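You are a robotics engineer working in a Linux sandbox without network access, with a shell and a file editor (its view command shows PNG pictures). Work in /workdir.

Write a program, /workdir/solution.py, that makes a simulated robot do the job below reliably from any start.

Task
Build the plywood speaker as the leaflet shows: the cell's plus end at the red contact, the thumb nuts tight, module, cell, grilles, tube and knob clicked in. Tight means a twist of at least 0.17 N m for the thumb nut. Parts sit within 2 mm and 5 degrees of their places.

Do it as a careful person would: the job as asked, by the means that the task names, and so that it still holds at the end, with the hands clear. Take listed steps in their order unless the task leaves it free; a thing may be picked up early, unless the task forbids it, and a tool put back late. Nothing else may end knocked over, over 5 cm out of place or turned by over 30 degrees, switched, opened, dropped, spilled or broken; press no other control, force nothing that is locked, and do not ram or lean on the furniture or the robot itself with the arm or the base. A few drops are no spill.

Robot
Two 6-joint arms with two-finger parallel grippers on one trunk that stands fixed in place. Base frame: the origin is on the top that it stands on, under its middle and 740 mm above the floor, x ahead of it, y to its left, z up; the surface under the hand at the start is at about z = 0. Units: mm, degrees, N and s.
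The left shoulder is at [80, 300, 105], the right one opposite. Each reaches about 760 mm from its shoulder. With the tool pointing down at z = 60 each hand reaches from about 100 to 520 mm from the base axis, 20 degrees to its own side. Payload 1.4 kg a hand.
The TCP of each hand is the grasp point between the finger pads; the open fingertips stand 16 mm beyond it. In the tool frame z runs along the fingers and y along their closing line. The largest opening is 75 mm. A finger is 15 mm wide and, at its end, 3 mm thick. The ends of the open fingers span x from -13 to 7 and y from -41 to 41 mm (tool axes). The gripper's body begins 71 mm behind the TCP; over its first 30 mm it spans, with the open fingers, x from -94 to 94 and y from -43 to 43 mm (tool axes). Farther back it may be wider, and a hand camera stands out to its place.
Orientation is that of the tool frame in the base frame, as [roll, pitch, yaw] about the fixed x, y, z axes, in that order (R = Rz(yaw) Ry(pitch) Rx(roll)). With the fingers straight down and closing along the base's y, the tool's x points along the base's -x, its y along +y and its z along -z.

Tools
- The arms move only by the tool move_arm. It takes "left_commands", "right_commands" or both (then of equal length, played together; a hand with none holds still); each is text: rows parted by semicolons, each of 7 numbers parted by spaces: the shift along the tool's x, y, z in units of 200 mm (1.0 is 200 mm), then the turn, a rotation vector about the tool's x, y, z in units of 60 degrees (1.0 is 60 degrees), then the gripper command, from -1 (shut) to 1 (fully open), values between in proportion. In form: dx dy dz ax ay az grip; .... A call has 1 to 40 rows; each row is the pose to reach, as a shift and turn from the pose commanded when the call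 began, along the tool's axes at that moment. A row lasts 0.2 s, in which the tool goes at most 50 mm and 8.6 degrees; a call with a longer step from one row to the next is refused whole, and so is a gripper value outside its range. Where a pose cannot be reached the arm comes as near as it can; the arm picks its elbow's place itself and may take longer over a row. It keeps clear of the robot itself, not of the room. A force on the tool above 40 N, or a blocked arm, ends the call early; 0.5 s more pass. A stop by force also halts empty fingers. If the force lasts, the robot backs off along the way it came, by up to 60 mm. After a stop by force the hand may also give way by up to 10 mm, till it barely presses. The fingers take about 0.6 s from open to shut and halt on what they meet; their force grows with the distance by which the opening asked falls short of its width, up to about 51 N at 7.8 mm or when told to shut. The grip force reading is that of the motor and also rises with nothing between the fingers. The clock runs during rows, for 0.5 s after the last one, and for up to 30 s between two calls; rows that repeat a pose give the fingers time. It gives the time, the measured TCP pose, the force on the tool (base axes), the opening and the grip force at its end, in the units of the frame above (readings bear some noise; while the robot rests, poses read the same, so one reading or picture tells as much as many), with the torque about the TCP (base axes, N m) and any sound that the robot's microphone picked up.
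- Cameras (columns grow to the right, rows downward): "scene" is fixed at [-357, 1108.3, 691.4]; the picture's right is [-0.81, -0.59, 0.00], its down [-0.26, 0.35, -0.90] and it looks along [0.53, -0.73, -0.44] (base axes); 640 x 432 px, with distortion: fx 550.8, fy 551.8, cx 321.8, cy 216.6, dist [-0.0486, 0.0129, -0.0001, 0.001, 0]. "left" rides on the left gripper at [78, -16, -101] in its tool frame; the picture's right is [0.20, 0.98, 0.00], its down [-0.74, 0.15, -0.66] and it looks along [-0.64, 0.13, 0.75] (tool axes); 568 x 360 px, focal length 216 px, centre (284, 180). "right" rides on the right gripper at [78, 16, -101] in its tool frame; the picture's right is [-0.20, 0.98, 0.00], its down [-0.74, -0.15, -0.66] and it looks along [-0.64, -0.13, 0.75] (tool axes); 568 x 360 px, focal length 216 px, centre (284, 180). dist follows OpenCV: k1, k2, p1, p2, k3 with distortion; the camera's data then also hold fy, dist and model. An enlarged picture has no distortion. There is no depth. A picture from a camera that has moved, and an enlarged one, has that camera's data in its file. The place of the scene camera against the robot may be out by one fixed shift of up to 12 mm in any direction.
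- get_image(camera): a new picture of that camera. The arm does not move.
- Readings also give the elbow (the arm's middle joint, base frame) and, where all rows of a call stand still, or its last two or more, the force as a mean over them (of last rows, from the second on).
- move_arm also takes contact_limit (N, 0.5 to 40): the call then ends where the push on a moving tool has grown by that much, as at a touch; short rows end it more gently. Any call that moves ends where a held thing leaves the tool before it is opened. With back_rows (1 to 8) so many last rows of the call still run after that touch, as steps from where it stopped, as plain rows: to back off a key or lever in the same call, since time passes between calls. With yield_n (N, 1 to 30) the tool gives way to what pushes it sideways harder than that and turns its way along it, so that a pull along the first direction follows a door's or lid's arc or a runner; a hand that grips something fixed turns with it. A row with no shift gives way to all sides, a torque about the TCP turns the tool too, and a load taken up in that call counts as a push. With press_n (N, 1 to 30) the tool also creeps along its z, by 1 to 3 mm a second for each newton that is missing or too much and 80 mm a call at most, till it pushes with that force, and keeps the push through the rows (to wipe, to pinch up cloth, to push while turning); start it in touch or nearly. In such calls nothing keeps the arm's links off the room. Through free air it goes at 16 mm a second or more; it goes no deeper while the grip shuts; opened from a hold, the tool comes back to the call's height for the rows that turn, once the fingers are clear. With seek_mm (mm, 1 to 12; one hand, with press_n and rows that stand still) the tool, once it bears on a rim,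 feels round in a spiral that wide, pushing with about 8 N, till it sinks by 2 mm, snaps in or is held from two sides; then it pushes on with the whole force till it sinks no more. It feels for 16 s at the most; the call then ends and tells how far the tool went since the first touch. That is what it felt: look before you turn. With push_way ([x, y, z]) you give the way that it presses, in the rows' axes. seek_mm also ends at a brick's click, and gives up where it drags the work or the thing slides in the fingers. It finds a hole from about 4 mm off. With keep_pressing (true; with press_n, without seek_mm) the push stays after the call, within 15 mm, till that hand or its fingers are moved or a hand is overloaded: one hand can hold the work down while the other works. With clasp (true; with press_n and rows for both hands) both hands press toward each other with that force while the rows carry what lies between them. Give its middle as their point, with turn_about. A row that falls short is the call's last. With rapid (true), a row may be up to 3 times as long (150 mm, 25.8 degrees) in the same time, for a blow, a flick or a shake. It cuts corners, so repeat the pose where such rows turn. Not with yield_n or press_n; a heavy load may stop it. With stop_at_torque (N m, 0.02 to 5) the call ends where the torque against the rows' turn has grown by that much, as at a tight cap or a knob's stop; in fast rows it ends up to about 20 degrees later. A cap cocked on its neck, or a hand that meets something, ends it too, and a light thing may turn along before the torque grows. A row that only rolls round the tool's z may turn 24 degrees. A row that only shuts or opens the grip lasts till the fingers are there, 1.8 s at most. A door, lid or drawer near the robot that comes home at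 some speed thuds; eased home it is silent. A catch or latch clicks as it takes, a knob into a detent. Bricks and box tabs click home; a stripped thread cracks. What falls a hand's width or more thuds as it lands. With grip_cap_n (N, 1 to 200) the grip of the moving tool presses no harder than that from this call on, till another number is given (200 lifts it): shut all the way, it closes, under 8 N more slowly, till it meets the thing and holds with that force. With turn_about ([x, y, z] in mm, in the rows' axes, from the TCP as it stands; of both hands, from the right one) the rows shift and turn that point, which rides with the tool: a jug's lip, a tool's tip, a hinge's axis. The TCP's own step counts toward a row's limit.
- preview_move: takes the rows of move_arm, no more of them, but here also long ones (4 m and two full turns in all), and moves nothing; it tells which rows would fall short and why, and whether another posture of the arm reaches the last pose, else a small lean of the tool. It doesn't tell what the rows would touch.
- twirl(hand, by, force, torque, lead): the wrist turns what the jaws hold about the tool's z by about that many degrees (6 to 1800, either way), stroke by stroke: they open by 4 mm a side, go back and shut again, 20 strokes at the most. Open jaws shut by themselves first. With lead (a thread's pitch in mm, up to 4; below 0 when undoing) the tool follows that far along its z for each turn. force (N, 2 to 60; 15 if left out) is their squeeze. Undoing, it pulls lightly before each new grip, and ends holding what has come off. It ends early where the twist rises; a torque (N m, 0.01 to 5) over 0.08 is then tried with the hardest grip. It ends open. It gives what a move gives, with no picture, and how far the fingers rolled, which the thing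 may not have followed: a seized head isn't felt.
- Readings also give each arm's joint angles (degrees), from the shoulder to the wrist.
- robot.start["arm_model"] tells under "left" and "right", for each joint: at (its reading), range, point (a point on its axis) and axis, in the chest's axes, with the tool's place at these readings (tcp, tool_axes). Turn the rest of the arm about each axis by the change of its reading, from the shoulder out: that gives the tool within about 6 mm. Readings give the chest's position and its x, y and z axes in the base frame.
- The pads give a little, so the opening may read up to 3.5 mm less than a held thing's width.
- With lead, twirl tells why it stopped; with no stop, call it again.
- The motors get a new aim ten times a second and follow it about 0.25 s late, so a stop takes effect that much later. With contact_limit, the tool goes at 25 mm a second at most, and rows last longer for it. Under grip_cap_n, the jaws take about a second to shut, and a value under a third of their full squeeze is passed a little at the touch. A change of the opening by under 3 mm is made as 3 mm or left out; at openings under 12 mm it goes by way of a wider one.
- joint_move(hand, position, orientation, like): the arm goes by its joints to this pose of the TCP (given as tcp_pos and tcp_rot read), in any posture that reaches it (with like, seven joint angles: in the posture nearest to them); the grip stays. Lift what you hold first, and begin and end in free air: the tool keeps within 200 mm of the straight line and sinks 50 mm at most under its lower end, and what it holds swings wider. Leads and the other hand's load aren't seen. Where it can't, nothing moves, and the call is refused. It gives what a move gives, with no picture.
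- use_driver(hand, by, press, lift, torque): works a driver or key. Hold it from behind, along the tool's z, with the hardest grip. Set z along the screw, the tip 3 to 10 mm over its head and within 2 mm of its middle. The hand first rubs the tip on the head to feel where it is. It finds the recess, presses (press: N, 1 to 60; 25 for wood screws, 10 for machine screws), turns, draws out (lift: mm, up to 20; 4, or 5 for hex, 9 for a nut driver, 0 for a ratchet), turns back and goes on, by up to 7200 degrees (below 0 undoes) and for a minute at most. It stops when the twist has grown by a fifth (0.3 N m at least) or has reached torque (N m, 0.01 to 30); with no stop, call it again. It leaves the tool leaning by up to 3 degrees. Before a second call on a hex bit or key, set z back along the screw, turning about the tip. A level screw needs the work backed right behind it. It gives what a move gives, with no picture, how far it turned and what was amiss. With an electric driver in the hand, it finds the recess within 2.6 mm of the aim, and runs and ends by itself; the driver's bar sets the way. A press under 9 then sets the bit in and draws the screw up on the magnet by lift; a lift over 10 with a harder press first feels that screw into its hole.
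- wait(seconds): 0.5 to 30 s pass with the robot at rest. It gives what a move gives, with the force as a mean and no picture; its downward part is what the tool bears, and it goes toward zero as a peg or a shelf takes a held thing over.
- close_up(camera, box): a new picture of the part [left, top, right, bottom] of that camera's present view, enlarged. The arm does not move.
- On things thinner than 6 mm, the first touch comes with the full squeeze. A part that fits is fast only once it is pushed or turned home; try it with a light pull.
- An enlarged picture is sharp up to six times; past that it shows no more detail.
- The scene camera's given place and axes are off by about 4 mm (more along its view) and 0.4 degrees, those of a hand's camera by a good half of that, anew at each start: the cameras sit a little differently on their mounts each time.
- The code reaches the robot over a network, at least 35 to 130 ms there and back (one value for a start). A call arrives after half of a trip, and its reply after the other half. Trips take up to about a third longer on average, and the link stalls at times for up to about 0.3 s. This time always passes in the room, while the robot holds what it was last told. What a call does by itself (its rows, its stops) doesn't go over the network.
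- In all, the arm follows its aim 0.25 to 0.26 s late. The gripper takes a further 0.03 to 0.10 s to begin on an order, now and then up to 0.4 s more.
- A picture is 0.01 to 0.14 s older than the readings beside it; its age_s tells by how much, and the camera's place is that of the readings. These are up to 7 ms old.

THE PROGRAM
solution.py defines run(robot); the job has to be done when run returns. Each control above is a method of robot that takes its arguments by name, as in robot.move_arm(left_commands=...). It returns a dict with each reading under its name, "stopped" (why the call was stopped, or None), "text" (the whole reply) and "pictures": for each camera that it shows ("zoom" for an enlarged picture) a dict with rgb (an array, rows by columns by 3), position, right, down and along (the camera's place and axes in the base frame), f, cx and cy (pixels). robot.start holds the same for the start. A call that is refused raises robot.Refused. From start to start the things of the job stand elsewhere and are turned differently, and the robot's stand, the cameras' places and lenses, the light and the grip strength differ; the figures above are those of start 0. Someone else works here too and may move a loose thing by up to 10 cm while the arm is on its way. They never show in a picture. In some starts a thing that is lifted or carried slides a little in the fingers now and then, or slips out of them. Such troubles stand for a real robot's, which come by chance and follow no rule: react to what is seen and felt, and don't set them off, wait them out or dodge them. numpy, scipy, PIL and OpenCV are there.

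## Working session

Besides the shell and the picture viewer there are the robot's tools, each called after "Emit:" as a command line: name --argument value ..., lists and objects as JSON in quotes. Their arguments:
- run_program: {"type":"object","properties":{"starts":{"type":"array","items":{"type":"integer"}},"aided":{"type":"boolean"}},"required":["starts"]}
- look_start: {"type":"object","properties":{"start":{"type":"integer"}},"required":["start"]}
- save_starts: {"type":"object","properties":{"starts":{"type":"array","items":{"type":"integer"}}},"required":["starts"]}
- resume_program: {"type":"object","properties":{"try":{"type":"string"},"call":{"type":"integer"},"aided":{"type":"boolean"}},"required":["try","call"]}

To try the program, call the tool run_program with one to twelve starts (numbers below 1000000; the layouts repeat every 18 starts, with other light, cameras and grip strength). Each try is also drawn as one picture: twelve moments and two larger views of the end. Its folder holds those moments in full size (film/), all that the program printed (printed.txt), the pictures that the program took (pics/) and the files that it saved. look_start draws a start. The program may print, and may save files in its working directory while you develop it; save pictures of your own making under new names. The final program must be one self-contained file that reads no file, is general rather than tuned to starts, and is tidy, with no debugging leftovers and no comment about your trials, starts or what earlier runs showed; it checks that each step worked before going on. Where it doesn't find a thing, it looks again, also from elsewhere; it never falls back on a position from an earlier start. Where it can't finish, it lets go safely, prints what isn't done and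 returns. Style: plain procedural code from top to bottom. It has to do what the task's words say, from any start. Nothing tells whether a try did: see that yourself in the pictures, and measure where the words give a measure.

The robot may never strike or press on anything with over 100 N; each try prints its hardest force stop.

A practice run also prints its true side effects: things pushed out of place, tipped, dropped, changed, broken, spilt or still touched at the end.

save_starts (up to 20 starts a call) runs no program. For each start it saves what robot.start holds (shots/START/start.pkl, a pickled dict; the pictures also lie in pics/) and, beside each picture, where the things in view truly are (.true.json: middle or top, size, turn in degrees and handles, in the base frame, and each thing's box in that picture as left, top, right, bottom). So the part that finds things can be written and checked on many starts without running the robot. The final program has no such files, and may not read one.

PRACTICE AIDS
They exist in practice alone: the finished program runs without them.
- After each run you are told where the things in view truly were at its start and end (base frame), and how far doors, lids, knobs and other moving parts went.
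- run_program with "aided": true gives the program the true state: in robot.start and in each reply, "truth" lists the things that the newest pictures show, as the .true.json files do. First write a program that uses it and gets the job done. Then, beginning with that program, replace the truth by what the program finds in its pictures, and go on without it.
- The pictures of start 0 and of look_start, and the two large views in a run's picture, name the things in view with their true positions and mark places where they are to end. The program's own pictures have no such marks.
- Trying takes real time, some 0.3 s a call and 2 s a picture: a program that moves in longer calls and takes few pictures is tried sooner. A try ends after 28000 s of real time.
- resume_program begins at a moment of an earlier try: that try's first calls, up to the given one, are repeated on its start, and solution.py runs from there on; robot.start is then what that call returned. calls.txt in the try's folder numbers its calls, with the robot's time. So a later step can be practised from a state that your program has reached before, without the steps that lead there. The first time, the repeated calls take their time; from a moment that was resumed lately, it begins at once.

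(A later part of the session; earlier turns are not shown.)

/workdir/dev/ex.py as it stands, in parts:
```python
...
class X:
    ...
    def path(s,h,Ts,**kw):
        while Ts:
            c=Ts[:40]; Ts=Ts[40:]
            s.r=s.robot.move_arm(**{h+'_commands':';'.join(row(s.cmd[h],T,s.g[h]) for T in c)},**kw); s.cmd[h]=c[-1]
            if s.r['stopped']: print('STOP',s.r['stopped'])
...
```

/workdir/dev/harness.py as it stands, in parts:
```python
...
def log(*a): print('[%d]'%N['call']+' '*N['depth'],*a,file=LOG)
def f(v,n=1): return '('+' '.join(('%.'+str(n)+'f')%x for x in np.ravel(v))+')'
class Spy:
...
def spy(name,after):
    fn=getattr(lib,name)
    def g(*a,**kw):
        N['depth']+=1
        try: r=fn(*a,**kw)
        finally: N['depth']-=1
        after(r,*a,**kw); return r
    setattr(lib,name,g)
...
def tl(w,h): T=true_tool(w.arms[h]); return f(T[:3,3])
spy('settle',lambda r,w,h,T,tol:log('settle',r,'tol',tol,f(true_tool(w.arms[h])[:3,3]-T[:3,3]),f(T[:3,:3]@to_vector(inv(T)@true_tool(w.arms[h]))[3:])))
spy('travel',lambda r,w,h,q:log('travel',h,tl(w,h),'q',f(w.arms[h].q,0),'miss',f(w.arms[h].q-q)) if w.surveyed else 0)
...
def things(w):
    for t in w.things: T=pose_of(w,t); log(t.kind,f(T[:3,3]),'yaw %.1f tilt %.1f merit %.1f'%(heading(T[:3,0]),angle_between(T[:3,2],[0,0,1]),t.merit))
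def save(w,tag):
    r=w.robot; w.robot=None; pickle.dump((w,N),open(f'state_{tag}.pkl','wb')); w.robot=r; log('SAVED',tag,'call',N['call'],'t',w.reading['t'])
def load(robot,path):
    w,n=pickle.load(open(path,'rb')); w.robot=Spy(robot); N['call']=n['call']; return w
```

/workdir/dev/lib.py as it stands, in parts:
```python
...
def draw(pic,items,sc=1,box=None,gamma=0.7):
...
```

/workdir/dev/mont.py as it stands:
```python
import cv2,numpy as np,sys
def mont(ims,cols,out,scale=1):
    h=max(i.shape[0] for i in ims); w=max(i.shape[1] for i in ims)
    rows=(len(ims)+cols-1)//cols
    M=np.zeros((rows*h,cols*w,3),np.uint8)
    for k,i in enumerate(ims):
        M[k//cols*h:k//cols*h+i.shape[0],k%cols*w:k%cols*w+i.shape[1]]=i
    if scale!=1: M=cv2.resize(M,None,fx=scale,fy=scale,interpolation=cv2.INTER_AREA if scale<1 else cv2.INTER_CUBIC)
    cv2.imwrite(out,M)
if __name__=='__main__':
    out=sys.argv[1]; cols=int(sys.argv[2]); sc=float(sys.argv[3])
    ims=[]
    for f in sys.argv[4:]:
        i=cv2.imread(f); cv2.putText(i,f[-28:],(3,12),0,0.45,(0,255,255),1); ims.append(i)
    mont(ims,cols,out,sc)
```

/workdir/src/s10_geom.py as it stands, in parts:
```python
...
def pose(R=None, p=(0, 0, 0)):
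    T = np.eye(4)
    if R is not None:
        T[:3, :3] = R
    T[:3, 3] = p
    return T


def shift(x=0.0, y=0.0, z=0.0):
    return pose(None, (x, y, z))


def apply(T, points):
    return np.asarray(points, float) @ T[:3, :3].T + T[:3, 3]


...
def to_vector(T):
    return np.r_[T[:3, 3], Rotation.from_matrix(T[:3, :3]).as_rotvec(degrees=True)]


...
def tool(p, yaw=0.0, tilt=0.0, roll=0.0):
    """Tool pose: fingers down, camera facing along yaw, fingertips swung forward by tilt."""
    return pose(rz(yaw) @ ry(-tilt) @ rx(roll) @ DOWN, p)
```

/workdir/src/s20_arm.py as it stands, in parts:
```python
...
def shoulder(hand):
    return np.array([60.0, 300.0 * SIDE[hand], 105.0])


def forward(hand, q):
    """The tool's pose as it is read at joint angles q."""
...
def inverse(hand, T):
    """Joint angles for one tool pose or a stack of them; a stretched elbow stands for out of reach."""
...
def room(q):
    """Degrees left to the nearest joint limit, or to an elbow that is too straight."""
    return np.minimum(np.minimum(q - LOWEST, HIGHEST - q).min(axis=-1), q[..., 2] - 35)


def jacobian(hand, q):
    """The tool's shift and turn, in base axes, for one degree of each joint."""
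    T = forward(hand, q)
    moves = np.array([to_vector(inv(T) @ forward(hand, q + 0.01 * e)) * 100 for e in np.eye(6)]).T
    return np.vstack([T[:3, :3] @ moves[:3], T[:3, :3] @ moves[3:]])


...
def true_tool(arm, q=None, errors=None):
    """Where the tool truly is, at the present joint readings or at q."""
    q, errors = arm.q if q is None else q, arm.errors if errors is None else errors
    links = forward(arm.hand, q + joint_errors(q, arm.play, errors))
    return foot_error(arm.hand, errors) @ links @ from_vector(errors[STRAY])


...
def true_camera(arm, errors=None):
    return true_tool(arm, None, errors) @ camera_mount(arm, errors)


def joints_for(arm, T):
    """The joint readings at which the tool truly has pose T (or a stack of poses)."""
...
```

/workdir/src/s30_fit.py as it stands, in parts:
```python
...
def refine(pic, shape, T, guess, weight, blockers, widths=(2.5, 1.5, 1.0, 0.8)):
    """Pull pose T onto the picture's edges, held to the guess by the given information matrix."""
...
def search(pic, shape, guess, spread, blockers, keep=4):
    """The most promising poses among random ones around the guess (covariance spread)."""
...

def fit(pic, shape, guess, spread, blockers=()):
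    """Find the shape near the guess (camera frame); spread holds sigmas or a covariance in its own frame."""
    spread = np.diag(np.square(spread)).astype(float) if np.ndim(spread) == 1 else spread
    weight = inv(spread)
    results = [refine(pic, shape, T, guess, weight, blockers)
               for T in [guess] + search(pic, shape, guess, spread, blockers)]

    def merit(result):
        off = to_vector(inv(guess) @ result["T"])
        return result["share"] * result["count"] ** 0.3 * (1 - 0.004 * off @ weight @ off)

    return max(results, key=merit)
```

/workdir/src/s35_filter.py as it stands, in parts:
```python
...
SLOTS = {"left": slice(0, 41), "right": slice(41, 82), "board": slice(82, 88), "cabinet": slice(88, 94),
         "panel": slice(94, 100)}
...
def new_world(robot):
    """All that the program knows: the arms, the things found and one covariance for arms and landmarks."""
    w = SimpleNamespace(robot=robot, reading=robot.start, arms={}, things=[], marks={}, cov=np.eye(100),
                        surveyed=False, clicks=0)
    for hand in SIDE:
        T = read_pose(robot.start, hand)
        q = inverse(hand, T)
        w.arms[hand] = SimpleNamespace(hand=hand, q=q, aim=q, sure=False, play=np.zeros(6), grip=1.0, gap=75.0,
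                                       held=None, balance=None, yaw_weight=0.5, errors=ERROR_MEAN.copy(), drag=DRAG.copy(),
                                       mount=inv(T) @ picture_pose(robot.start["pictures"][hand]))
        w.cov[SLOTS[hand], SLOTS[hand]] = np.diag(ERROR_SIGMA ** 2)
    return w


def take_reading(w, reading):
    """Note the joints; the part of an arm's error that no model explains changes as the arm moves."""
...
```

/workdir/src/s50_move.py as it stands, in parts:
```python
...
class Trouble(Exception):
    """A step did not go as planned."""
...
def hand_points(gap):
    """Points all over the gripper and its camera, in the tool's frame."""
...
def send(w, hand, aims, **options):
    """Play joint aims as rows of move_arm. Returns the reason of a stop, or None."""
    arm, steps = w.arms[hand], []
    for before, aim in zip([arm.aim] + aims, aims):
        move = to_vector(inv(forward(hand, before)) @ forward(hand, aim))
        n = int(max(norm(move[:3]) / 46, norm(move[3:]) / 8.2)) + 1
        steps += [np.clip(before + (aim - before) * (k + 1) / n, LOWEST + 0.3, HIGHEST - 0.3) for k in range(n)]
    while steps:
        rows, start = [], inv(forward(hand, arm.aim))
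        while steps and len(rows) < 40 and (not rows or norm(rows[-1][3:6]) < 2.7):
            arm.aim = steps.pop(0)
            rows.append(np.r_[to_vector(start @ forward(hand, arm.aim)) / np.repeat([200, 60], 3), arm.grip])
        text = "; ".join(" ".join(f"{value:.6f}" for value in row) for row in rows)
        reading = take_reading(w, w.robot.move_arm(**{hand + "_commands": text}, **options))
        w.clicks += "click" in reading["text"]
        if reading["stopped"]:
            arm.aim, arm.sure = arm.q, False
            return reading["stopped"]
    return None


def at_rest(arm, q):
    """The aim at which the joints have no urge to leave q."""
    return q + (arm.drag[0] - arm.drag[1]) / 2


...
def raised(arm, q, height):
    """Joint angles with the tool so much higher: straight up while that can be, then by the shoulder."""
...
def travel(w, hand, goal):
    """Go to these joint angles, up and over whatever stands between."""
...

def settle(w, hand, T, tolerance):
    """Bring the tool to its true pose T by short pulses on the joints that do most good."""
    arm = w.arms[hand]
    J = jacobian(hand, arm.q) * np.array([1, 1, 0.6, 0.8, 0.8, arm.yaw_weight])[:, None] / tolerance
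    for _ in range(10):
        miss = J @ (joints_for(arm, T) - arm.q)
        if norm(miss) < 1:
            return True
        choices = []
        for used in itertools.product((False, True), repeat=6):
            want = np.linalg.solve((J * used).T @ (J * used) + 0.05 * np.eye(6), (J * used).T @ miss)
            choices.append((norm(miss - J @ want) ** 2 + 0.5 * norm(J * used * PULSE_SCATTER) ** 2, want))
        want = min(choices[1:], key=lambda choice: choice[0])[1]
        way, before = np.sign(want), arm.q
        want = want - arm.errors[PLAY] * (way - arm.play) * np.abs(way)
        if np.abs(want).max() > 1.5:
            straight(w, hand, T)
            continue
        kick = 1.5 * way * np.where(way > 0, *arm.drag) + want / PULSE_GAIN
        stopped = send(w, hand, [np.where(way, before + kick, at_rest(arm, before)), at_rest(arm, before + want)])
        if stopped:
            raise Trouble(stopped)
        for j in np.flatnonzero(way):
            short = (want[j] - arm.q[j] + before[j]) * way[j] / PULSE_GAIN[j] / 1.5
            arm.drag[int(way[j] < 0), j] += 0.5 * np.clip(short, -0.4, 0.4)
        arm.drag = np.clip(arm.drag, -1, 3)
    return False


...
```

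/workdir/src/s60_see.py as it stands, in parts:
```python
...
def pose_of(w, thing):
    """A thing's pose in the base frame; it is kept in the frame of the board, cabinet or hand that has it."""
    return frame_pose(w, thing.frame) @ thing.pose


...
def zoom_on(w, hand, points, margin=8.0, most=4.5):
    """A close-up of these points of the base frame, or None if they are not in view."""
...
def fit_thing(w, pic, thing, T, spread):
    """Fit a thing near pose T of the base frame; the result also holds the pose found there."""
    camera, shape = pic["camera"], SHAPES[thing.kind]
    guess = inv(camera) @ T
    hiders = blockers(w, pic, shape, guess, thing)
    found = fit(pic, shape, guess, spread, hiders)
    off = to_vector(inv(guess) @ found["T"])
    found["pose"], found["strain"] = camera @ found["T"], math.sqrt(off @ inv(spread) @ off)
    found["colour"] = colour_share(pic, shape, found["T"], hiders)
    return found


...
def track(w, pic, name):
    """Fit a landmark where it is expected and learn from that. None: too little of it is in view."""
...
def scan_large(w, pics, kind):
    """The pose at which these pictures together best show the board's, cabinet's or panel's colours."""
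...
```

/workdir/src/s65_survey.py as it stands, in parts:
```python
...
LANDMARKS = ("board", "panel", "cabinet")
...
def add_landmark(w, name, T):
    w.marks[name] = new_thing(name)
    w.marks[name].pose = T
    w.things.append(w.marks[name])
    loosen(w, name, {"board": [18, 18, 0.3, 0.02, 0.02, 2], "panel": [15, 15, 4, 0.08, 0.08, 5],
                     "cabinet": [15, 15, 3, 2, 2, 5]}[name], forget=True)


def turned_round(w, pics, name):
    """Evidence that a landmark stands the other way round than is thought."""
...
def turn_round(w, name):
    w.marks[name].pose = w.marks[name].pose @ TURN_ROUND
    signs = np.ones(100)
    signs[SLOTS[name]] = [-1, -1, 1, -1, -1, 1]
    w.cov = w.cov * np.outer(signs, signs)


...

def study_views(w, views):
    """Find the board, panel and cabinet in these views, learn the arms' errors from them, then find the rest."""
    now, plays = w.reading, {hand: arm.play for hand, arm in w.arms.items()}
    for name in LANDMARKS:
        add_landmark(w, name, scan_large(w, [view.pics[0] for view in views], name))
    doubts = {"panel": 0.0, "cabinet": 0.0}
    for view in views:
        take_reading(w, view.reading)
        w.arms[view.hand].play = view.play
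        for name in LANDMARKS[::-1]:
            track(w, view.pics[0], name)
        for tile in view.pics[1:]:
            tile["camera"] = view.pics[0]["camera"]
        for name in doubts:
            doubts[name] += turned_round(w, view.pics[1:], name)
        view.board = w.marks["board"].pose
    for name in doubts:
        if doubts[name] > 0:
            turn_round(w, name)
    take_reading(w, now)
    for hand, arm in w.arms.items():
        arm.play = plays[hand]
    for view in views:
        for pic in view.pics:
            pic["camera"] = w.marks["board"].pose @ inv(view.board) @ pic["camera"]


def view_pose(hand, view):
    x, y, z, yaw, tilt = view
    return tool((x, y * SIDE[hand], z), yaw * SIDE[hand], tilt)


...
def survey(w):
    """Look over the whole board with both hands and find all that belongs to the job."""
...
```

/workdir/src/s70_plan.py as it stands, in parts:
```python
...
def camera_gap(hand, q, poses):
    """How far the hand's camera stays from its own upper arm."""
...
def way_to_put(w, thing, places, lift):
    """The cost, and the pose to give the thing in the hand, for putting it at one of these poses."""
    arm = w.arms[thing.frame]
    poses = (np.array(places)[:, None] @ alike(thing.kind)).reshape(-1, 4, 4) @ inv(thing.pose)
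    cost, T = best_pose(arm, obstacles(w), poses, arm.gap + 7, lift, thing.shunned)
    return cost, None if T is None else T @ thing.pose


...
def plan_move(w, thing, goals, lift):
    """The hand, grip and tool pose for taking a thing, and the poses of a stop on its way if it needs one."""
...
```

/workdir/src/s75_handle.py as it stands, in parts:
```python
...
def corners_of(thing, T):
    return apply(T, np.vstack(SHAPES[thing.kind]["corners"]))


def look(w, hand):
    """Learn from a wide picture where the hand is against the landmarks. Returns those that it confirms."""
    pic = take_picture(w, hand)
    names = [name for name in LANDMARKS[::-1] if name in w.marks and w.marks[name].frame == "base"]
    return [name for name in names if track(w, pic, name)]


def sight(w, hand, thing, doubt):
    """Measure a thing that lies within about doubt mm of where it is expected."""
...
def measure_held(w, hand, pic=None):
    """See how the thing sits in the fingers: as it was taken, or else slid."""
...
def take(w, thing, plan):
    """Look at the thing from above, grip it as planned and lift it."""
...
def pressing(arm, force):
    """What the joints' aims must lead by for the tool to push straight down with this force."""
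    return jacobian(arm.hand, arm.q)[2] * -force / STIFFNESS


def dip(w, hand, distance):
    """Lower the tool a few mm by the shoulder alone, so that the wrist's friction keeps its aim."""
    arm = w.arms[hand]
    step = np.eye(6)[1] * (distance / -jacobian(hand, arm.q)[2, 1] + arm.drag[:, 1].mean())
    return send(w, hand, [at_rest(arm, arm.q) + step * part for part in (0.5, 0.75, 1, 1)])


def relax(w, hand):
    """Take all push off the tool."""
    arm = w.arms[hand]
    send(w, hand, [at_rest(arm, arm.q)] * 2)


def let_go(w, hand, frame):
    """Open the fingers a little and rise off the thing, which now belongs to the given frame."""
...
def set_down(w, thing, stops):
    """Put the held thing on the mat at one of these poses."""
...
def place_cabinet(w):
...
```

Emit:
run_program --starts '[2,7]'

```text
start 2: the program ran to its end; ended at 95 s after 73 calls; force stops 0; side effects: none; picture: runs/012_start2/film.png
truly, at the start (base frame, mm): speaker cabinet middle [210.0, 23.0, 49.0], turned -90.0 degrees; speaker front panel middle [360.0, 23.0, 24.0], turned -90.0 degrees; partition middle [290.0, 223.0, 34.0], turned -90.0 degrees; loudspeaker driver middle [398.0, 223.0, 28.0], turned -90.0 degrees; partition middle [290.0, 283.0, 34.0], turned -90.0 degrees; loudspeaker driver middle [405.0, 419.0, 20.0], turned -179.0 degrees; amplifier module middle [180.0, 228.0, 39.0], turned -90.0 degrees; rechargeable cell middle [180.0, 318.0, 22.0], turned -90.0 degrees; thumb nut middle [148.0, -193.0, 19.0], turned 126.0 degrees; thumb nut middle [226.0, -154.0, 19.0], turned -113.0 degrees; thumb nut middle [144.0, -236.0, 19.0], turned -80.0 degrees; thumb nut middle [199.0, -236.0, 19.0], turned 50.0 degrees; grille middle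 [390.0, -182.0, 16.0], turned -90.0 degrees; grille middle [371.0, -270.0, 16.0], turned -171.0 degrees; bass tube middle [319.0, -207.0, 26.0], turned 2.0 degrees; round knob middle [300.0, -252.0, 19.0], turned -90.0 degrees
truly, at the end (base frame, mm): speaker cabinet middle [189.0, 8.0, 49.0], turned -90.0 degrees; speaker front panel middle [360.0, 23.0, 24.0], turned -90.0 degrees; partition middle [290.0, 223.0, 34.0], turned -90.0 degrees; loudspeaker driver middle [398.0, 223.0, 28.0], turned -90.0 degrees; partition middle [290.0, 283.0, 34.0], turned -90.0 degrees; loudspeaker driver middle [405.0, 419.0, 20.0], turned -179.0 degrees; amplifier module middle [180.0, 228.0, 39.0], turned -90.0 degrees; rechargeable cell middle [180.0, 318.0, 22.0], turned -90.0 degrees; grille middle [390.0, -182.0, 16.0], turned -90.0 degrees; grille middle [371.0, -270.0, 16.0], turned -171.0 degrees; bass tube middle [319.0, -207.0, 26.0], turned 2.0 degrees; round knob middle [300.0, -252.0, 19.0], turned -90.0 degrees; project board middle [290.0, 23.0, 12.0], turned -90.0 degrees; teal t-shirt middle [244.0, 537.0, 36.0], its own corners (two of the hem, then the upper outer ends) [[189.0, 492.0, 1.0], [226.0, 608.0, 1.0], [167.0, 537.0, 4.0], [268.0, 457.0, 1.0]], the middle of its top edge [203.0, 457.0, 22.0], 14% lying open; banana plug middle [24.0, 648.0, 6.0], turned 180.0 degrees; banana plug middle [-14.0, 648.0, 6.0], turned -180.0 degrees

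start 7: the program ran to its end; ended at 147 s after 98 calls; force stops 0; side effects: none; picture: runs/012_start7/film.png
truly, at the start (base frame, mm): speaker cabinet middle [223.0, -5.0, 49.0], turned 100.0 degrees; speaker front panel middle [410.0, -27.0, 24.0], turned -90.0 degrees; partition middle [340.0, 173.0, 34.0], turned -90.0 degrees; loudspeaker driver middle [448.0, 173.0, 28.0], turned -90.0 degrees; partition middle [340.0, 233.0, 34.0], turned -90.0 degrees; loudspeaker driver middle [421.0, 291.0, 28.0], turned 51.0 degrees; rechargeable cell middle [192.0, 262.0, 20.0], turned -64.0 degrees; thumb nut middle [216.0, -218.0, 19.0], turned -56.0 degrees; thumb nut middle [296.0, -213.0, 19.0], turned -60.0 degrees; thumb nut middle [212.0, -344.0, 19.0], turned 84.0 degrees; thumb nut middle [248.0, -298.0, 19.0], turned -40.0 degrees; grille middle [440.0, -232.0, 16.0], turned -90.0 degrees; grille middle [507.0, -333.0, 14.0], turned -144.0 degrees; bass tube middle [350.0, -232.0, 26.0], turned -90.0 degrees; round knob middle [350.0, -302.0, 19.0], turned -90.0 degrees; teal t-shirt middle [294.0, 487.0, 36.0], its own corners (two of the hem, then the upper outer ends) [[239.0, 442.0, 1.0], [276.0, 558.0, 1.0], [217.0, 487.0, 4.0], [318.0, 407.0, 1.0]], the middle of its top edge [253.0, 407.0, 22.0], 14% lying open
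truly, at the end (base frame, mm): speaker cabinet middle [239.0, 10.0, 49.0], turned -90.0 degrees; speaker front panel middle [410.0, -27.0, 24.0], turned -90.0 degrees; partition middle [340.0, 173.0, 34.0], turned -90.0 degrees; loudspeaker driver middle [448.0, 173.0, 28.0], turned -90.0 degrees; partition middle [340.0, 233.0, 34.0], turned -90.0 degrees; loudspeaker driver middle [421.0, 291.0, 28.0], turned 51.0 degrees; amplifier module middle [230.0, 178.0, 39.0], turned -90.0 degrees; rechargeable cell middle [192.0, 262.0, 20.0], turned -64.0 degrees; thumb nut middle [216.0, -218.0, 19.0], turned -56.0 degrees; thumb nut middle [212.0, -344.0, 19.0], turned 84.0 degrees; thumb nut middle [248.0, -298.0, 19.0], turned -40.0 degrees; grille middle [440.0, -232.0, 16.0], turned -90.0 degrees; grille middle [507.0, -333.0, 14.0], turned -144.0 degrees; teal t-shirt middle [294.0, 487.0, 36.0], its own corners (two of the hem, then the upper outer ends) [[239.0, 442.0, 1.0], [276.0, 558.0, 1.0], [217.0, 487.0, 4.0], [318.0, 407.0, 1.0]], the middle of its top edge [253.0, 407.0, 22.0], 14% lying open; project board middle [340.0, -27.0, 12.0], turned -90.0 degrees; banana plug middle [154.0, 598.0, 6.0], turned 180.0 degrees
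```

```bash
cd /workdir && tail -n 2 runs/012_start7/calls.txt | cut -c1-150; head -n 32 runs/012_start7/log.txt | cut -c1-150; grep -v fit# runs/012_start7/log.txt | sed -n 19,50p | cut -c1-130;  head -n 16 runs/012_start2/log.txt | cut -c1-100
```

```text
97 146.9 s move_arm
98 147.1 s get_image
[54] board (340.4 -32.4 11.0) yaw -1.5 tilt 0.0 merit 0.0
[54] panel (410.9 -34.6 25.3) yaw -91.4 tilt 0.1 merit 0.0
[54] cabinet (223.8 -7.7 70.1) yaw 99.0 tilt 0.4 merit 0.0
[54] nut (242.1 -301.7 22.3) yaw 1.5 tilt 5.0 merit 1.3
[54] nut (203.3 -347.3 22.1) yaw 0.5 tilt 1.6 merit 1.3
[54] partition (332.8 167.8 56.9) yaw 87.7 tilt 6.4 merit 1.3
[54] nut (291.0 -215.9 26.3) yaw 0.4 tilt 2.4 merit 1.2
[54] cell (199.8 261.1 14.7) yaw 115.0 tilt 93.2 merit 0.9
[54] partition (347.1 227.3 56.1) yaw 89.2 tilt 1.6 merit 0.9
[54] tube (346.2 -238.1 36.8) yaw 2.4 tilt 0.5 merit 0.8
[54] module (235.4 175.0 19.6) yaw -91.3 tilt 1.5 merit 0.5
[54] nut (212.2 -221.1 22.4) yaw -10.9 tilt 0.7 merit 0.4
[54] knob (342.8 -307.4 28.4) yaw -1.3 tilt 0.8 merit 1.1
[54] grille (436.5 -239.8 18.6) yaw -7.1 tilt 0.5 merit 1.1
[54] driver (454.7 164.8 42.9) yaw -1.1 tilt 0.2 merit 0.8
[54] driver (430.2 284.3 42.5) yaw -0.5 tilt 0.5 merit 0.7
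[54] grille (507.4 -348.6 12.8) yaw 26.7 tilt 18.3 merit 0.3
[54] SAVED survey call 54 t 47.1
[54] PLAN cabinet (224 -8 70) right cost 12.2 lean 0 stop (211 11 71) t=47
[55] travel right (175.1 -15.6 116.6) q (73 16 87 74 89 -30) miss (0.0 -0.0 0.3 -0.1 -0.1 -0.2)
[56] fit#1 cabinet z1.0 e0.86 c0.96 n413 s0.7 d (0.6 -0.3 0.3) (0.0 -0.1 -0.0)
[56] fit#2 panel z1.0 e0.89 c1.00 n266 s1.3 d (-0.5 0.1 0.7) (-0.2 -0.3 -0.1)
[56] fit#3 board z1.0 e0.67 c0.77 n129 s2.1 d (0.3 0.6 1.2) (-0.1 0.3 0.0)
[57] settle True tol 1.5 (-0.6 -1.0 -1.5) (0.1 0.2 -0.1)
[58] fit#4 cabinet z1.0 e0.85 c0.98 n341 s0.4 d (0.2 -0.2 -0.0) (0.0 0.0 -0.0)
[58] fit#5 panel z1.0 e0.89 c1.00 n234 s1.4 d (0.3 0.8 0.1) (-0.1 -0.3 -0.1)
[58] fit#6 board z1.0 e0.70 c0.62 n116 s1.9 d (0.1 0.5 1.2) (-0.2 0.2 -0.1)
[61] settle True tol 0.8 (-0.5 -0.2 -0.8) (-0.2 -0.0 0.2)
[62] open_to 0 gap 5.7 force 54
[64]  fit#7 cabinet z1.2 e0.82 c0.99 n249 s0.6 d (-0.1 0.4 0.2) (0.0 -0.1 -0.2)
[64] held (-0.5 -48.9 1.0) z (0.003 0.001 -1.000) gap 5.7
[65] travel right (173.7 -24.9 85.2) q (76 11 100 68 88 -62) miss (0.2 0.9 -0.1 0.6 -0.7 -0.3)
[54] PLAN cabinet (224 -8 70) right cost 12.2 lean 0 stop (211 11 71) t=47
[55] travel right (175.1 -15.6 116.6) q (73 16 87 74 89 -30) miss (0.0 -0.0 0.3 -0.1 -0.1 -0.2)
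[57] settle True tol 1.5 (-0.6 -1.0 -1.5) (0.1 0.2 -0.1)
[61] settle True tol 0.8 (-0.5 -0.2 -0.8) (-0.2 -0.0 0.2)
[62] open_to 0 gap 5.7 force 54
[64] held (-0.5 -48.9 1.0) z (0.003 0.001 -1.000) gap 5.7
[65] travel right (173.7 -24.9 85.2) q (76 11 100 68 88 -62) miss (0.2 0.9 -0.1 0.6 -0.7 -0.3)
[67] held (-0.7 -49.0 1.2) z (0.008 0.001 -1.000) gap 5.7
[69] settle True tol 2.0 (-0.1 0.3 -0.1) (0.1 0.6 -0.4)
[70] dip 5 (177.3 -24.5 70.9) (-2.5 -1.9 0.9)
[72] open_to 25 gap 24.7 force 0
[74] PLAN cabinet (210 9 66) right cost 1.7 lean 3 stop None t=107
[76] travel right (245.6 44.8 117.6) q (58 23 77 77 93 101) miss (0.1 0.7 -0.3 0.1 0.2 0.2)
[79] settle True tol 1.5 (-0.4 0.4 0.4) (0.2 -0.3 0.4)
[84] settle True tol 0.8 (-0.4 -0.2 0.4) (-0.2 -0.0 0.1)
[85] open_to 0 gap 5.7 force 54
[87] held (0.3 -49.0 2.6) z (-0.002 0.001 -1.000) gap 5.7
[88] travel right (189.9 8.1 83.4) q (71 24 84 70 88 -22) miss (0.2 1.2 0.3 -0.3 -1.0 -0.1)
[90] held (0.5 -48.9 2.3) z (-0.004 -0.002 -1.000) gap 5.7
[93] settle True tol 2.0 (-1.1 1.2 -0.5) (0.2 0.5 -0.1)
[94] dip 5 (191.7 8.2 72.3) (-2.6 -4.3 1.4)
[96] open_to 25 gap 24.7 force 0
[98] board (340.8 -32.2 11.2) yaw -1.4 tilt 0.0 merit 0.0
[98] panel (411.3 -34.4 25.2) yaw -91.4 tilt 0.2 merit 0.0
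[98] cabinet (241.0 6.8 70.3) yaw -91.7 tilt 0.2 merit 0.0
[98] nut (242.6 -301.5 22.4) yaw 1.5 tilt 5.0 merit 1.3
[98] nut (203.8 -347.2 22.2) yaw 0.5 tilt 1.6 merit 1.3
[98] partition (333.0 168.0 57.0) yaw 87.8 tilt 6.4 merit 1.3
[98] nut (291.4 -215.7 26.4) yaw 0.4 tilt 2.4 merit 1.2
[98] cell (200.0 261.2 14.9) yaw 115.1 tilt 93.2 merit 0.9
[98] partition (347.3 227.5 56.2) yaw 89.2 tilt 1.6 merit 0.9
[98] tube (346.6 -237.9 36.9) yaw 2.4 tilt 0.5 merit 0.8
[54] board (291.5 24.9 11.0) yaw -0.7 tilt 0.0 merit 0.0
[54] panel (361.5 23.8 26.0) yaw -90.7 tilt 0.1 merit 0.0
[54] cabinet (211.0 25.5 70.6) yaw -90.7 tilt 0.3 merit 0.0
[54] nut (226.2 -149.5 21.6) yaw -2.9 tilt 2.9 merit 1.0
[54] partition (293.6 224.1 56.4) yaw 89.8 tilt 0.3 merit 0.9
[54] nut (198.1 -234.5 22.3) yaw -8.2 tilt 2.6 merit 0.8
[54] tube (318.6 -205.1 37.4) yaw 2.1 tilt 1.4 merit 0.6
[54] partition (294.6 285.2 55.4) yaw 89.3 tilt 0.7 merit 0.6
[54] cell (184.5 322.9 24.0) yaw 95.9 tilt 92.9 merit 0.5
[54] nut (142.2 -233.5 25.7) yaw -0.2 tilt 3.1 merit 0.3
[54] grille (391.1 -180.6 18.4) yaw -0.2 tilt 1.3 merit 1.5
[54] knob (298.9 -251.0 26.3) yaw -9.0 tilt 1.2 merit 1.0
[54] driver (402.1 223.4 44.1) yaw -3.1 tilt 1.6 merit 1.0
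[54] driver (417.4 442.8 22.3) yaw 86.8 tilt 69.5 merit 0.8
[54] grille (368.6 -268.3 19.1) yaw 132.4 tilt 9.8 merit 0.8
[54] SAVED survey call 54 t 41.9
```

```bash
cd /workdir
python3 - <<'E'
p='src/s30_fit.py'; s=open(p).read()
s=s.replace('def fit(pic, shape, guess, spread, blockers=()):','def fit(pic, shape, guess, spread, blockers=(), firmness=1):')
s=s.replace("results = [refine(pic, shape, T, guess, weight, blockers)","results = [refine(pic, shape, T, guess, firmness * weight, blockers)")
open(p,'w').write(s)
p='src/s60_see.py'; s=open(p).read()
s=s.replace("found = fit(pic, shape, guess, spread, hiders)","found = fit(pic, shape, guess, spread, hiders, 1 if thing.kind in SLOTS else 5)")
open(p,'w').write(s)
p='src/s65_survey.py'; s=open(p).read()
a=s.index('def study_views'); b=s.index('def view_pose')
s=s[:a]+'''def replay(w, views):
    """Learn from the landmarks in pictures that were taken earlier, and note where their cameras were."""
    now, plays = w.reading, {hand: arm.play for hand, arm in w.arms.items()}
    for view in views:
        take_reading(w, view.reading)
        w.arms[view.hand].play = view.play
        for name in LANDMARKS[::-1]:
            track(w, view.pics[0], name)
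        view.camera = inv(w.marks["board"].pose) @ true_camera(w.arms[view.hand])
    take_reading(w, now)
    for hand, arm in w.arms.items():
        arm.play = plays[hand]
    for view in views:
        for pic in view.pics:
            pic["camera"] = w.marks["board"].pose @ view.camera


def study_views(w, views):
    """Find the board, panel and cabinet in these views, and learn the arms' errors from them."""
    for name in LANDMARKS:
        add_landmark(w, name, scan_large(w, [view.pics[0] for view in views], name))
    first_doubt = w.cov.copy()
    replay(w, views)
    for name in ("panel", "cabinet"):
        if turned_round(w, [pic for view in views for pic in view.pics[1:]], name) > 0:
            turn_round(w, name)
    w.cov = 0.9 * w.cov + 0.1 * first_doubt
    replay(w, views[::-1])
    replay(w, views)


'''+s[b:]
open(p,'w').write(s)
p='src/s50_move.py'; s=open(p).read()
s=s.replace('''def settle(w, hand, T, tolerance):
    """Bring the tool to its true pose T by short pulses on the joints that do most good."""
    arm = w.arms[hand]
    J = jacobian(hand, arm.q) * np.array([1, 1, 0.6, 0.8, 0.8, arm.yaw_weight])[:, None] / tolerance
''','''def settle(w, hand, T, tolerance, point=(0, 0, 10), levers=(0.6, 0.6, 0.5)):
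    """Bring a point of the tool to where it is at pose T, by short pulses on the joints that do most good.

    The levers say how many mm of error a degree about each base axis is worth."""
    arm = w.arms[hand]
    J = jacobian(hand, arm.q)
    J[:3] += np.cross(np.radians(J[3:].T), T[:3, :3] @ point).T
    J *= np.array([1, 1, 0.6, *levers])[:, None] / tolerance
''')
open(p,'w').write(s)
p='src/s35_filter.py'; s=open(p).read()
s=s.replace("balance=None, yaw_weight=0.5, errors","balance=None, errors")
open(p,'w').write(s)
p='dev/harness.py'; s=open(p).read()
s=s.replace("lambda r,w,h,T,tol:log","lambda r,w,h,T,tol,*a:log")
s+='''
def rel(w,thing,seat):
    T=inv(w.marks['cabinet'].pose)@pose_of(w,thing); return f(T[:3,3]-seat[:3,3],2)+f(seat[:3,:3]@to_vector(inv(seat)@T)[3:])
def snap(w,hand,pts,tag,margin=14):
    p=zoom_on(w,hand,pts,margin); N['pic']+=1; cv2.imwrite('dbg/%03d_%s.jpg'%(N['pic'],tag),draw(p,[]),[1,90]); log('snap',N['pic'],tag)
for nm in ('sink','push'):
    if hasattr(lib,nm): spy(nm,lambda r,w,h,*a,nm=nm:log(nm,a,tl(w,h),'F',f(w.reading[h+'_ft_force']),'clicks',w.clicks))
if hasattr(lib,'misfit'): spy('misfit',lambda r,w,t,seat,*a:log('misfit',rel(w,t,seat)))
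'''
open(p,'w').write(s)
E
cat > src/s80_fit_in.py <<'E'
# ---------------------------------------------------------------- fitting a part into the cabinet

def job(kind, seat, entry, foot, levers, tolerance=0.45):
    """A part's seat in the cabinet's frame, the height over it at which the part first meets anything,
    the point of the part that leads the way, and how its turns weigh against its shifts."""
    return SimpleNamespace(kind=kind, seat=seat, entry=entry, foot=np.array(foot, float), levers=levers, tolerance=tolerance)


JOBS = [job("cell", pose(ry(90), (0, 22, -35)), 16, (0, 0, 0), (0.1, 0.4, 0.3), 0.5),
        job("module", shift(0, -24, -20.4), 5, (0, -10, 0), (0.2, 0.3, 0.35), 0.4)]
JOBS += [job("partition", shift(x, 0, 0), 46, (0, 0, -46), (0.6, 0.3, 0.5)) for x in (44, -44)]
JOBS += [job("panel", shift(0, 0, 5), 18, (0, 0, -5), (0.5, 0.8, 2.0), 0.6)]
JOBS += [job("nut", shift(123 * a, 40 * b, 20), 10, (0, 0, -15), (0.3, 0.3, 0.02)) for a, b in CORNERS]
JOBS += [job("driver", shift(x, 0, 11), 28, (0, 0, -20), (0.4, 0.4, 0.02), 0.8) for x in (84, -84)]
JOBS += [job("grille", shift(x, 0, 15), 6, (0, 0, -10), (0.5, 0.5, 0.02)) for x in (84, -84)]
JOBS += [job("tube", shift(0, 22, 12), 23, (0, 0, -30), (0.3, 0.3, 0.02)),
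         job("knob", shift(0, -24, 23), 12, (0, 0, -16), (0.3, 0.3, 0.02))]


def misfit(w, thing, seat, foot):
    """How far the thing's leading point is from where it is in the seat, in the cabinet's axes."""
    return apply(inv(w.marks["cabinet"].pose) @ pose_of(w, thing), foot) - apply(seat, foot)


def watch(w, thing, seat):
    """See the cabinet and the held thing together."""
    hand, cabinet = thing.frame, w.marks["cabinet"]
    seen = "cabinet" in look(w, hand)
    points = np.vstack([corners_of(thing, pose_of(w, thing)), corners_of(thing, cabinet.pose @ seat)])
    pic = zoom_on(w, hand, points, 14, 3.5)
    if not (track(w, pic, "cabinet") or seen):
        raise Trouble("the cabinet is not where it was")
    measure_held(w, hand, pic)


def line_up(w, thing, task, seat, height, tolerance):
    """Hold the thing so high over its seat, correcting by what the camera shows."""
    hand = thing.frame
    for _ in range(4):
        goal = w.marks["cabinet"].pose @ shift(z=height) @ seat @ inv(thing.pose)
        settle(w, hand, goal, tolerance, apply(thing.pose, task.foot), task.levers)
        watch(w, thing, seat)
        off = misfit(w, thing, seat, task.foot) - [0, 0, height]
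        if norm(off * [1, 1, 0.4]) < 1.2 * tolerance:
            return


def sink(w, hand, distance, force):
    """Lead the tool straight down by so much, and lean on it with this force."""
    arm = w.arms[hand]
    step = joints_for(arm, shift(z=-distance) @ true_tool(arm)) - arm.q
    lead = np.clip(step / 0.3, -1, 1) * arm.drag.mean(0) + pressing(arm, force)
    parts = np.linspace(0, 1, int(distance / 4) + 3)[1:]
    return send(w, hand, [at_rest(arm, arm.q) + step * part + lead * min(2 * part, 1) for part in [*parts, 1]])


def push(w, hand, force):
    """Press straight down, the force rising smoothly."""
    arm = w.arms[hand]
    start, end = arm.aim, at_rest(arm, arm.q) + pressing(arm, force)
    return send(w, hand, [start + (end - start) * part for part in (0.25, 0.5, 0.75, 1, 1)])
E
cat >> dev/harness.py <<'E'
def fetch(w,task):
    cab=w.marks['cabinet']
    for _ in range(4):
        th=[t for t in w.things if t.kind==task.kind and not t.done]; goal=cab.pose@task.seat
        th=min(th,key=lambda t:norm(pose_of(w,t)[:3,3]-goal[:3,3]))
        plan=lib.plan_move(w,th,[goal],task.entry+4)
        if not lib.take(w,th,plan): continue
        if plan.stops: lib.set_down(w,th,plan.stops); continue
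        _,T=way_to_put(w,th,[cab.pose@task.seat],task.entry+4); seat=inv(cab.pose)@T; h=th.frame
        lib.travel(w,h,raised(w.arms[h],joints_for(w.arms[h],shift(z=task.entry+4)@T@inv(th.pose)),8))
        lib.watch(w,th,seat); return th,seat
E
cat > solution.py <<'E'
import sys; sys.path.insert(0,'/workdir/dev')
from harness import *
def run(robot):
    w=new_world(Spy(robot)); N['pkl']=1
    try:
        lib.survey(w); things(w); lib.place_cabinet(w); save(w,'cab')
        for task in JOBS[:3]:
            th,seat=fetch(w,task); h=th.frame
            lib.line_up(w,th,task,seat,task.entry+2,task.tolerance)
            lib.dip(w,h,5); lib.misfit(w,th,seat,task.foot)
            left=lib.misfit(w,th,seat,task.foot)[2]
            lib.sink(w,h,left,2); lib.misfit(w,th,seat,task.foot)
            for F in (6,12,18,24,30):
                c=w.clicks; lib.push(w,h,F); lib.misfit(w,th,seat,task.foot)
                if w.clicks>c: break
            lib.relax(w,h); lib.watch(w,th,seat); lib.misfit(w,th,seat,task.foot)
            lib.let_go(w,h,'cabinet'); th.done=True; lib.sight(w,h,th,2); lib.misfit(w,th,seat,task.foot); save(w,task.kind)
    except Exception: log(traceback.format_exc())
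E
```

```text
(no output)
```

Emit:
run_program --starts '[2]'

```text
start 2: the program ran to its end; ended at 151 s after 102 calls; force stops 0; side effects: none; picture: runs/013_start2/film.png
truly, at the start (base frame, mm): speaker cabinet middle [210.0, 23.0, 49.0], turned -90.0 degrees; speaker front panel middle [360.0, 23.0, 24.0], turned -90.0 degrees; partition middle [290.0, 223.0, 34.0], turned -90.0 degrees; loudspeaker driver middle [398.0, 223.0, 28.0], turned -90.0 degrees; partition middle [290.0, 283.0, 34.0], turned -90.0 degrees; loudspeaker driver middle [405.0, 419.0, 20.0], turned -179.0 degrees; amplifier module middle [180.0, 228.0, 39.0], turned -90.0 degrees; rechargeable cell middle [180.0, 318.0, 22.0], turned -90.0 degrees; thumb nut middle [148.0, -193.0, 19.0], turned 126.0 degrees; thumb nut middle [226.0, -154.0, 19.0], turned -113.0 degrees; thumb nut middle [144.0, -236.0, 19.0], turned -80.0 degrees; thumb nut middle [199.0, -236.0, 19.0], turned 50.0 degrees; grille middle [390.0, -182.0, 16.0], turned -90.0 degrees; grille middle [371.0, -270.0, 16.0], turned -171.0 degrees; bass tube middle [319.0, -207.0, 26.0], turned 2.0 degrees; round knob middle [300.0, -252.0, 19.0], turned -90.0 degrees
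truly, at the end (base frame, mm): speaker cabinet middle [188.0, 10.0, 49.0], turned -90.0 degrees; speaker front panel middle [360.0, 23.0, 24.0], turned -90.0 degrees; partition middle [290.0, 223.0, 34.0], turned -90.0 degrees; loudspeaker driver middle [398.0, 223.0, 28.0], turned -90.0 degrees; partition middle [290.0, 283.0, 34.0], turned -90.0 degrees; loudspeaker driver middle [405.0, 419.0, 20.0], turned -179.0 degrees; amplifier module middle [180.0, 228.0, 39.0], turned -90.0 degrees; rechargeable cell middle [180.0, 318.0, 22.0], turned -90.0 degrees; thumb nut middle [148.0, -193.0, 19.0], turned 126.0 degrees; thumb nut middle [226.0, -154.0, 19.0], turned -113.0 degrees; thumb nut middle [144.0, -236.0, 19.0], turned -80.0 degrees; thumb nut middle [199.0, -236.0, 19.0], turned 50.0 degrees; grille middle [390.0, -182.0, 16.0], turned -90.0 degrees; grille middle [371.0, -270.0, 16.0], turned -171.0 degrees; bass tube middle [319.0, -207.0, 26.0], turned 2.0 degrees; round knob middle [300.0, -252.0, 19.0], turned -90.0 degrees
```

```bash
cd /workdir && cat > dev/lg.sh <<'E'
#!/bin/bash
# lg.sh RUNPREFIX FROMPATTERN [all]
d=$(ls -d /workdir/runs/$1* | tail -1)
if [ -z "$3" ]; then F='fit#[0-9]* (board|panel|cabinet|speaker)'; else F='xxxx'; fi
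awk -v p="$2" '$0~p{f=1} f' $d/log.txt | grep -Ev "$F" | cut -c1-140
E
chmod +x dev/lg.sh; sed -n 4,16p runs/013_start2/log.txt | cut -c1-70; dev/lg.sh 013 'SAVED cab'
```

```text
[54] partition (294.2 220.9 56.9) yaw 88.8 tilt 0.5 merit 0.9
[54] nut (223.7 -153.9 23.7) yaw -2.5 tilt 2.0 merit 0.9
[54] nut (194.8 -236.4 26.3) yaw -0.0 tilt 2.7 merit 0.6
[54] partition (294.6 280.5 56.8) yaw 89.4 tilt 0.3 merit 0.5
[54] tube (315.4 -209.6 38.9) yaw 0.9 tilt 0.4 merit 0.4
[54] cell (186.0 319.9 21.2) yaw 89.5 tilt 92.7 merit 0.4
[54] nut (139.7 -235.3 26.0) yaw -0.0 tilt 2.6 merit 0.3
[54] grille (387.7 -186.4 19.9) yaw 1.1 tilt 0.8 merit 1.4
[54] grille (365.4 -273.1 18.9) yaw 133.9 tilt 11.0 merit 1.2
[54] knob (296.0 -254.8 26.8) yaw 3.8 tilt 0.8 merit 1.1
[54] driver (402.5 218.7 44.3) yaw 0.3 tilt 1.4 merit 1.0
[54] driver (420.6 438.4 22.0) yaw 88.0 tilt 68.9 merit 0.8
[54] PLAN cabinet (210 22 71) right cost 0.3 lean 0 stop None t=42
[74] SAVED cab call 74 t 96.2
[74] PLAN cell (186 320 21) left cost 2.6 lean 3 stop None t=96
[75] travel right (238.7 -369.9 161.3) q (-18 -6 102 84 91 -9) miss (0.1 -0.4 0.0 0.2 0.5 0.2)
[76] travel left (183.2 318.1 99.6) q (11 -31 134 81 89 -75) miss (0.4 -0.5 -7.6 8.4 -0.2 0.3)
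[78] fit#15 cell z3.0 e0.79 c1.00 n171 s1.1 d (-2.3 -1.6 -2.2) (0.2 -0.3 0.3)
[89] settle False tol 1.5 (-2.5 -0.9 29.6) (-0.4 0.4 -0.7)
[91] fit#17 cell z3.3 e0.72 c1.00 n152 s1.6 d (2.3 -0.5 0.2) (-0.0 0.2 0.1)
[102] settle False tol 0.8 (-2.7 -1.7 28.4) (-0.4 0.4 -0.9)
[102] Traceback (most recent call last):
  File "solution.py", line 8, in run
    th,seat=fetch(w,task); h=th.frame
            ~~~~~^^^^^^^^
  File "/workdir/dev/harness.py", line 66, in fetch
    if not lib.take(w,th,plan): continue
           ~~~~~~~~^^^^^^^^^^^
  File "/workdir/src/s75_handle.py", line 78, in take
    raise Trouble(f"the fingers do not get to the {thing.kind}")
lib.Trouble: the fingers do not get to the cell
```

```bash
cd /workdir && sed -n 74,80p runs/013_start2/calls.txt | cut -c1-300; ls runs/013_start2 runs/013_start2/film | head -40; python3 - <<'E'
import sys; sys.path.insert(0,'/workdir/dev')
from lib import *
mont([cv2.imread(f) for f in sorted(glob.glob('/workdir/runs/013_start2/film/*'))[-1:]+glob.glob('/workdir/runs/013_start2/dbg/017*.jpg')],2,'/workdir/v/a.png')
E
```

```text
74 96.3 s get_image
75 101.9 s move_arm
76 106.0 s move_arm
77 106.1 s get_image
78 106.4 s close_up
79 108.9 s move_arm
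80 110.8 s move_arm
runs/013_start2:
calls.txt
dbg
film
film.png
log.txt
pics
printed.txt
solution.py
state_cab.pkl

runs/013_start2/film:
00_0s.png
01_14s.png
02_21s.png
03_35s.png
04_76s.png
05_82s.png
06_92s.png
07_102s.png
08_115s.png
09_129s.png
10_137s.png
11_151s.png
```

```bash
cd /workdir && cat > solution.py <<'E'
import sys; sys.path.insert(0,'/workdir/dev')
from harness import *
def run(robot):
    w=new_world(robot); rng=np.random.default_rng(0); out=[]
    for h in SIDE:
      arm=w.arms[h]; T0=forward(h,arm.q)
      for i in range(450):
        r=rng.uniform(70,210); a=rng.uniform(-75,40)*SIDE[h]; z=rng.uniform(22,130); yaw=a+rng.uniform(-115,115)
        T=tool(shoulder(h)*[1,1,0]+rz(a)[:,0]*r+[0,0,z],yaw,rng.uniform(-30,15),rng.uniform(-15,15))
        q=inverse(h,T)
        if room(q)<3: continue
        Tm=shift(*(rz(a)[:,0]*100))@T
        rows=[np.r_[to_vector(inv(T0)@U)/np.repeat([200,60],3),1] for U in (Tm,T)]
        try: t=robot.preview_move(**{h+'_commands':'; '.join(' '.join('%.5f'%v for v in r) for r in rows)})['text']
        except Exception as e: t='EXC '+str(e)
        out.append((h,T,q,t))
    pickle.dump(out,open('prev.pkl','wb'))
E
```

```text
(no output)
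```

Emit:
run_program --starts '[2]'

```text
start 2: the program ran to its end; ended at 34 s after 782 calls; force stops 0; side effects: none; picture: runs/014_start2/film.png
truly, at the start (base frame, mm): speaker cabinet middle [210.0, 23.0, 49.0], turned -90.0 degrees; speaker front panel middle [360.0, 23.0, 24.0], turned -90.0 degrees; partition middle [290.0, 223.0, 34.0], turned -90.0 degrees; loudspeaker driver middle [398.0, 223.0, 28.0], turned -90.0 degrees; partition middle [290.0, 283.0, 34.0], turned -90.0 degrees; loudspeaker driver middle [405.0, 419.0, 20.0], turned -179.0 degrees; amplifier module middle [180.0, 228.0, 39.0], turned -90.0 degrees; rechargeable cell middle [180.0, 318.0, 22.0], turned -90.0 degrees; thumb nut middle [148.0, -193.0, 19.0], turned 126.0 degrees; thumb nut middle [226.0, -154.0, 19.0], turned -113.0 degrees; thumb nut middle [144.0, -236.0, 19.0], turned -80.0 degrees; thumb nut middle [199.0, -236.0, 19.0], turned 50.0 degrees; grille middle [390.0, -182.0, 16.0], turned -90.0 degrees; grille middle [371.0, -270.0, 16.0], turned -171.0 degrees; bass tube middle [319.0, -207.0, 26.0], turned 2.0 degrees; round knob middle [300.0, -252.0, 19.0], turned -90.0 degrees
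truly, at the end (base frame, mm): speaker cabinet middle [210.0, 23.0, 49.0], turned -90.0 degrees; speaker front panel middle [360.0, 23.0, 24.0], turned -90.0 degrees; partition middle [290.0, 223.0, 34.0], turned -90.0 degrees; loudspeaker driver middle [398.0, 223.0, 28.0], turned -90.0 degrees; partition middle [290.0, 283.0, 34.0], turned -90.0 degrees; loudspeaker driver middle [405.0, 419.0, 20.0], turned -179.0 degrees; amplifier module middle [180.0, 228.0, 39.0], turned -90.0 degrees; rechargeable cell middle [180.0, 318.0, 22.0], turned -90.0 degrees; thumb nut middle [148.0, -193.0, 19.0], turned 126.0 degrees; thumb nut middle [226.0, -154.0, 19.0], turned -113.0 degrees; thumb nut middle [144.0, -236.0, 19.0], turned -80.0 degrees; thumb nut middle [199.0, -236.0, 19.0], turned 50.0 degrees; grille middle [390.0, -182.0, 16.0], turned -90.0 degrees; grille middle [371.0, -270.0, 16.0], turned -171.0 degrees; bass tube middle [319.0, -207.0, 26.0], turned 2.0 degrees; round knob middle [300.0, -252.0, 19.0], turned -90.0 degrees
```

```bash
cd /workdir && python3 - <<'E'
import pickle,re,collections
o=pickle.load(open('runs/014_start2/prev.pkl','rb')); print(len(o))
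c=collections.Counter(re.sub(r'-?[\d.]+','#',t) for _,_,_,t in o)
for k,n in c.most_common(8): print(n,k[:420])
print([t for _,_,_,t in o if 'short' in t][0])
E
```

```text
782
533 every row is in reach
63 left hand would fall short: row # (row #: the arm would meet the robot's body; short by # mm and # degrees; no clear posture reaches the last pose from here; it does with the tool turned by [#, #, #] degrees about the base axes)
58 left hand would fall short: row # (row #: the arm would meet the robot's body; short by # mm and # degrees; no clear posture reaches the last pose from here)
58 right hand would fall short: row # (row #: the arm would meet the robot's body; short by # mm and # degrees; no clear posture reaches the last pose from here; it does with the tool turned by [#, #, #] degrees about the base axes)
49 right hand would fall short: row # (row #: the arm would meet the robot's body; short by # mm and # degrees; no clear posture reaches the last pose from here)
7 right hand would fall short: row # (row #: joint # at its end (# is at the shoulder); short by # mm and # degrees; another posture of the arm reaches the last pose)
6 left hand would fall short: row # (row #: joint # at its end (# is at the shoulder); short by # mm and # degrees; another posture of the arm reaches the last pose)
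3 left hand would fall short: row #, # (row #: joint # at its end (# is at the shoulder); short by # mm and # degrees; another posture of the arm reaches the last pose)
left hand would fall short: row 2 (row 2: the arm would meet the robot's body; short by 4.0 mm and 0.0 degrees; no clear posture reaches the last pose from here; it does with the tool turned by [14.0, 6.0, -2.0] degrees about the base axes)
```

```bash
cd /workdir/dev && cat > selfcol.py <<'E'
from lib import *
from scipy.optimize import differential_evolution
o=[e for e in pickle.load(open('../runs/014_start2/prev.pkl','rb')) if 'joint' not in e[3]]
bad=np.array(['body' in e[3] for e in o]); P=hand_points(75); cam=P[:,0]>40
# points in the foot's frame (mirrored), and in the frame of the swinging shoulder
A=np.array([(apply(T,P)-shoulder(h)*[1,1,0])*[1,SIDE[h],1] for h,T,q,t in o]); Q=np.array([e[2] for e in o])
C=np.array([(apply(T,[92,-16*SIDE[h],-110])-shoulder(h)*[1,1,0])*[1,SIDE[h],1] for h,T,q,t in o])
cg=np.array([camera_gap(h,q[None],T[None])[0] for h,T,q,t in o])
R=np.hypot(A[...,0],A[...,1]); Rc=np.hypot(C[:,0],C[:,1])
def g(p,parts=False):
    bx,by,bz,r,hz,cr,ch,u=p
    a=np.maximum(np.maximum(np.abs(A[:,~cam,0])-bx,np.abs(A[:,~cam,1])-by),A[:,~cam,2]-bz).min(1)
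    b=np.maximum(R[:,~cam]-r,A[:,~cam,2]-hz).min(1); c=np.maximum(Rc-cr,C[:,2]-ch)
    G=np.c_[a,b,c,cg-u]; return G if parts else G.min(1)
def loss(p): return np.log1p(np.exp(np.clip(np.where(bad,1,-1)*g(p)/2.5,-30,8))).sum()
r=differential_evolution(loss,[(20,90),(20,140),(0,100),(20,90),(40,200),(30,130),(60,230),(30,110)],maxiter=60,popsize=10,seed=1,tol=1e-3)
print(r.x,r.fun); G=g(r.x,True); d=G.min(1); print('false ok',np.sort(d[bad&(d>0)]),'false bad',np.sort(d[~bad&(d<0)])); print(np.bincount(G[d<0].argmin(1)))
for i in np.flatnonzero(bad&(d>6)): print(Q[i].round(),G[i].round(),C[i].round(),re.search(r'short by [\d.]+',o[i][3])[0] if (re:=__import__('re')) else 0)
E
python3 selfcol.py
```

```text
[ 36.91  94.66  72.88  59.74 130.05  68.82 143.9   48.26] 72.0671558890565
false ok [ 0.26  0.98  1.03  1.27  1.85  2.    2.03  2.39  2.65  2.98  3.23  4.26  5.8  46.13] false bad [-11.58  -8.98  -6.55  -3.72  -3.27  -3.21  -2.99  -2.13  -1.89  -1.69  -1.31  -0.92  -0.61]
[ 29 141   4  57]
[ 91.  -4. 134.  51. 105. -39.] [46. 82. 72. 79.] [  84. -113.  150.] short by 88.0
```

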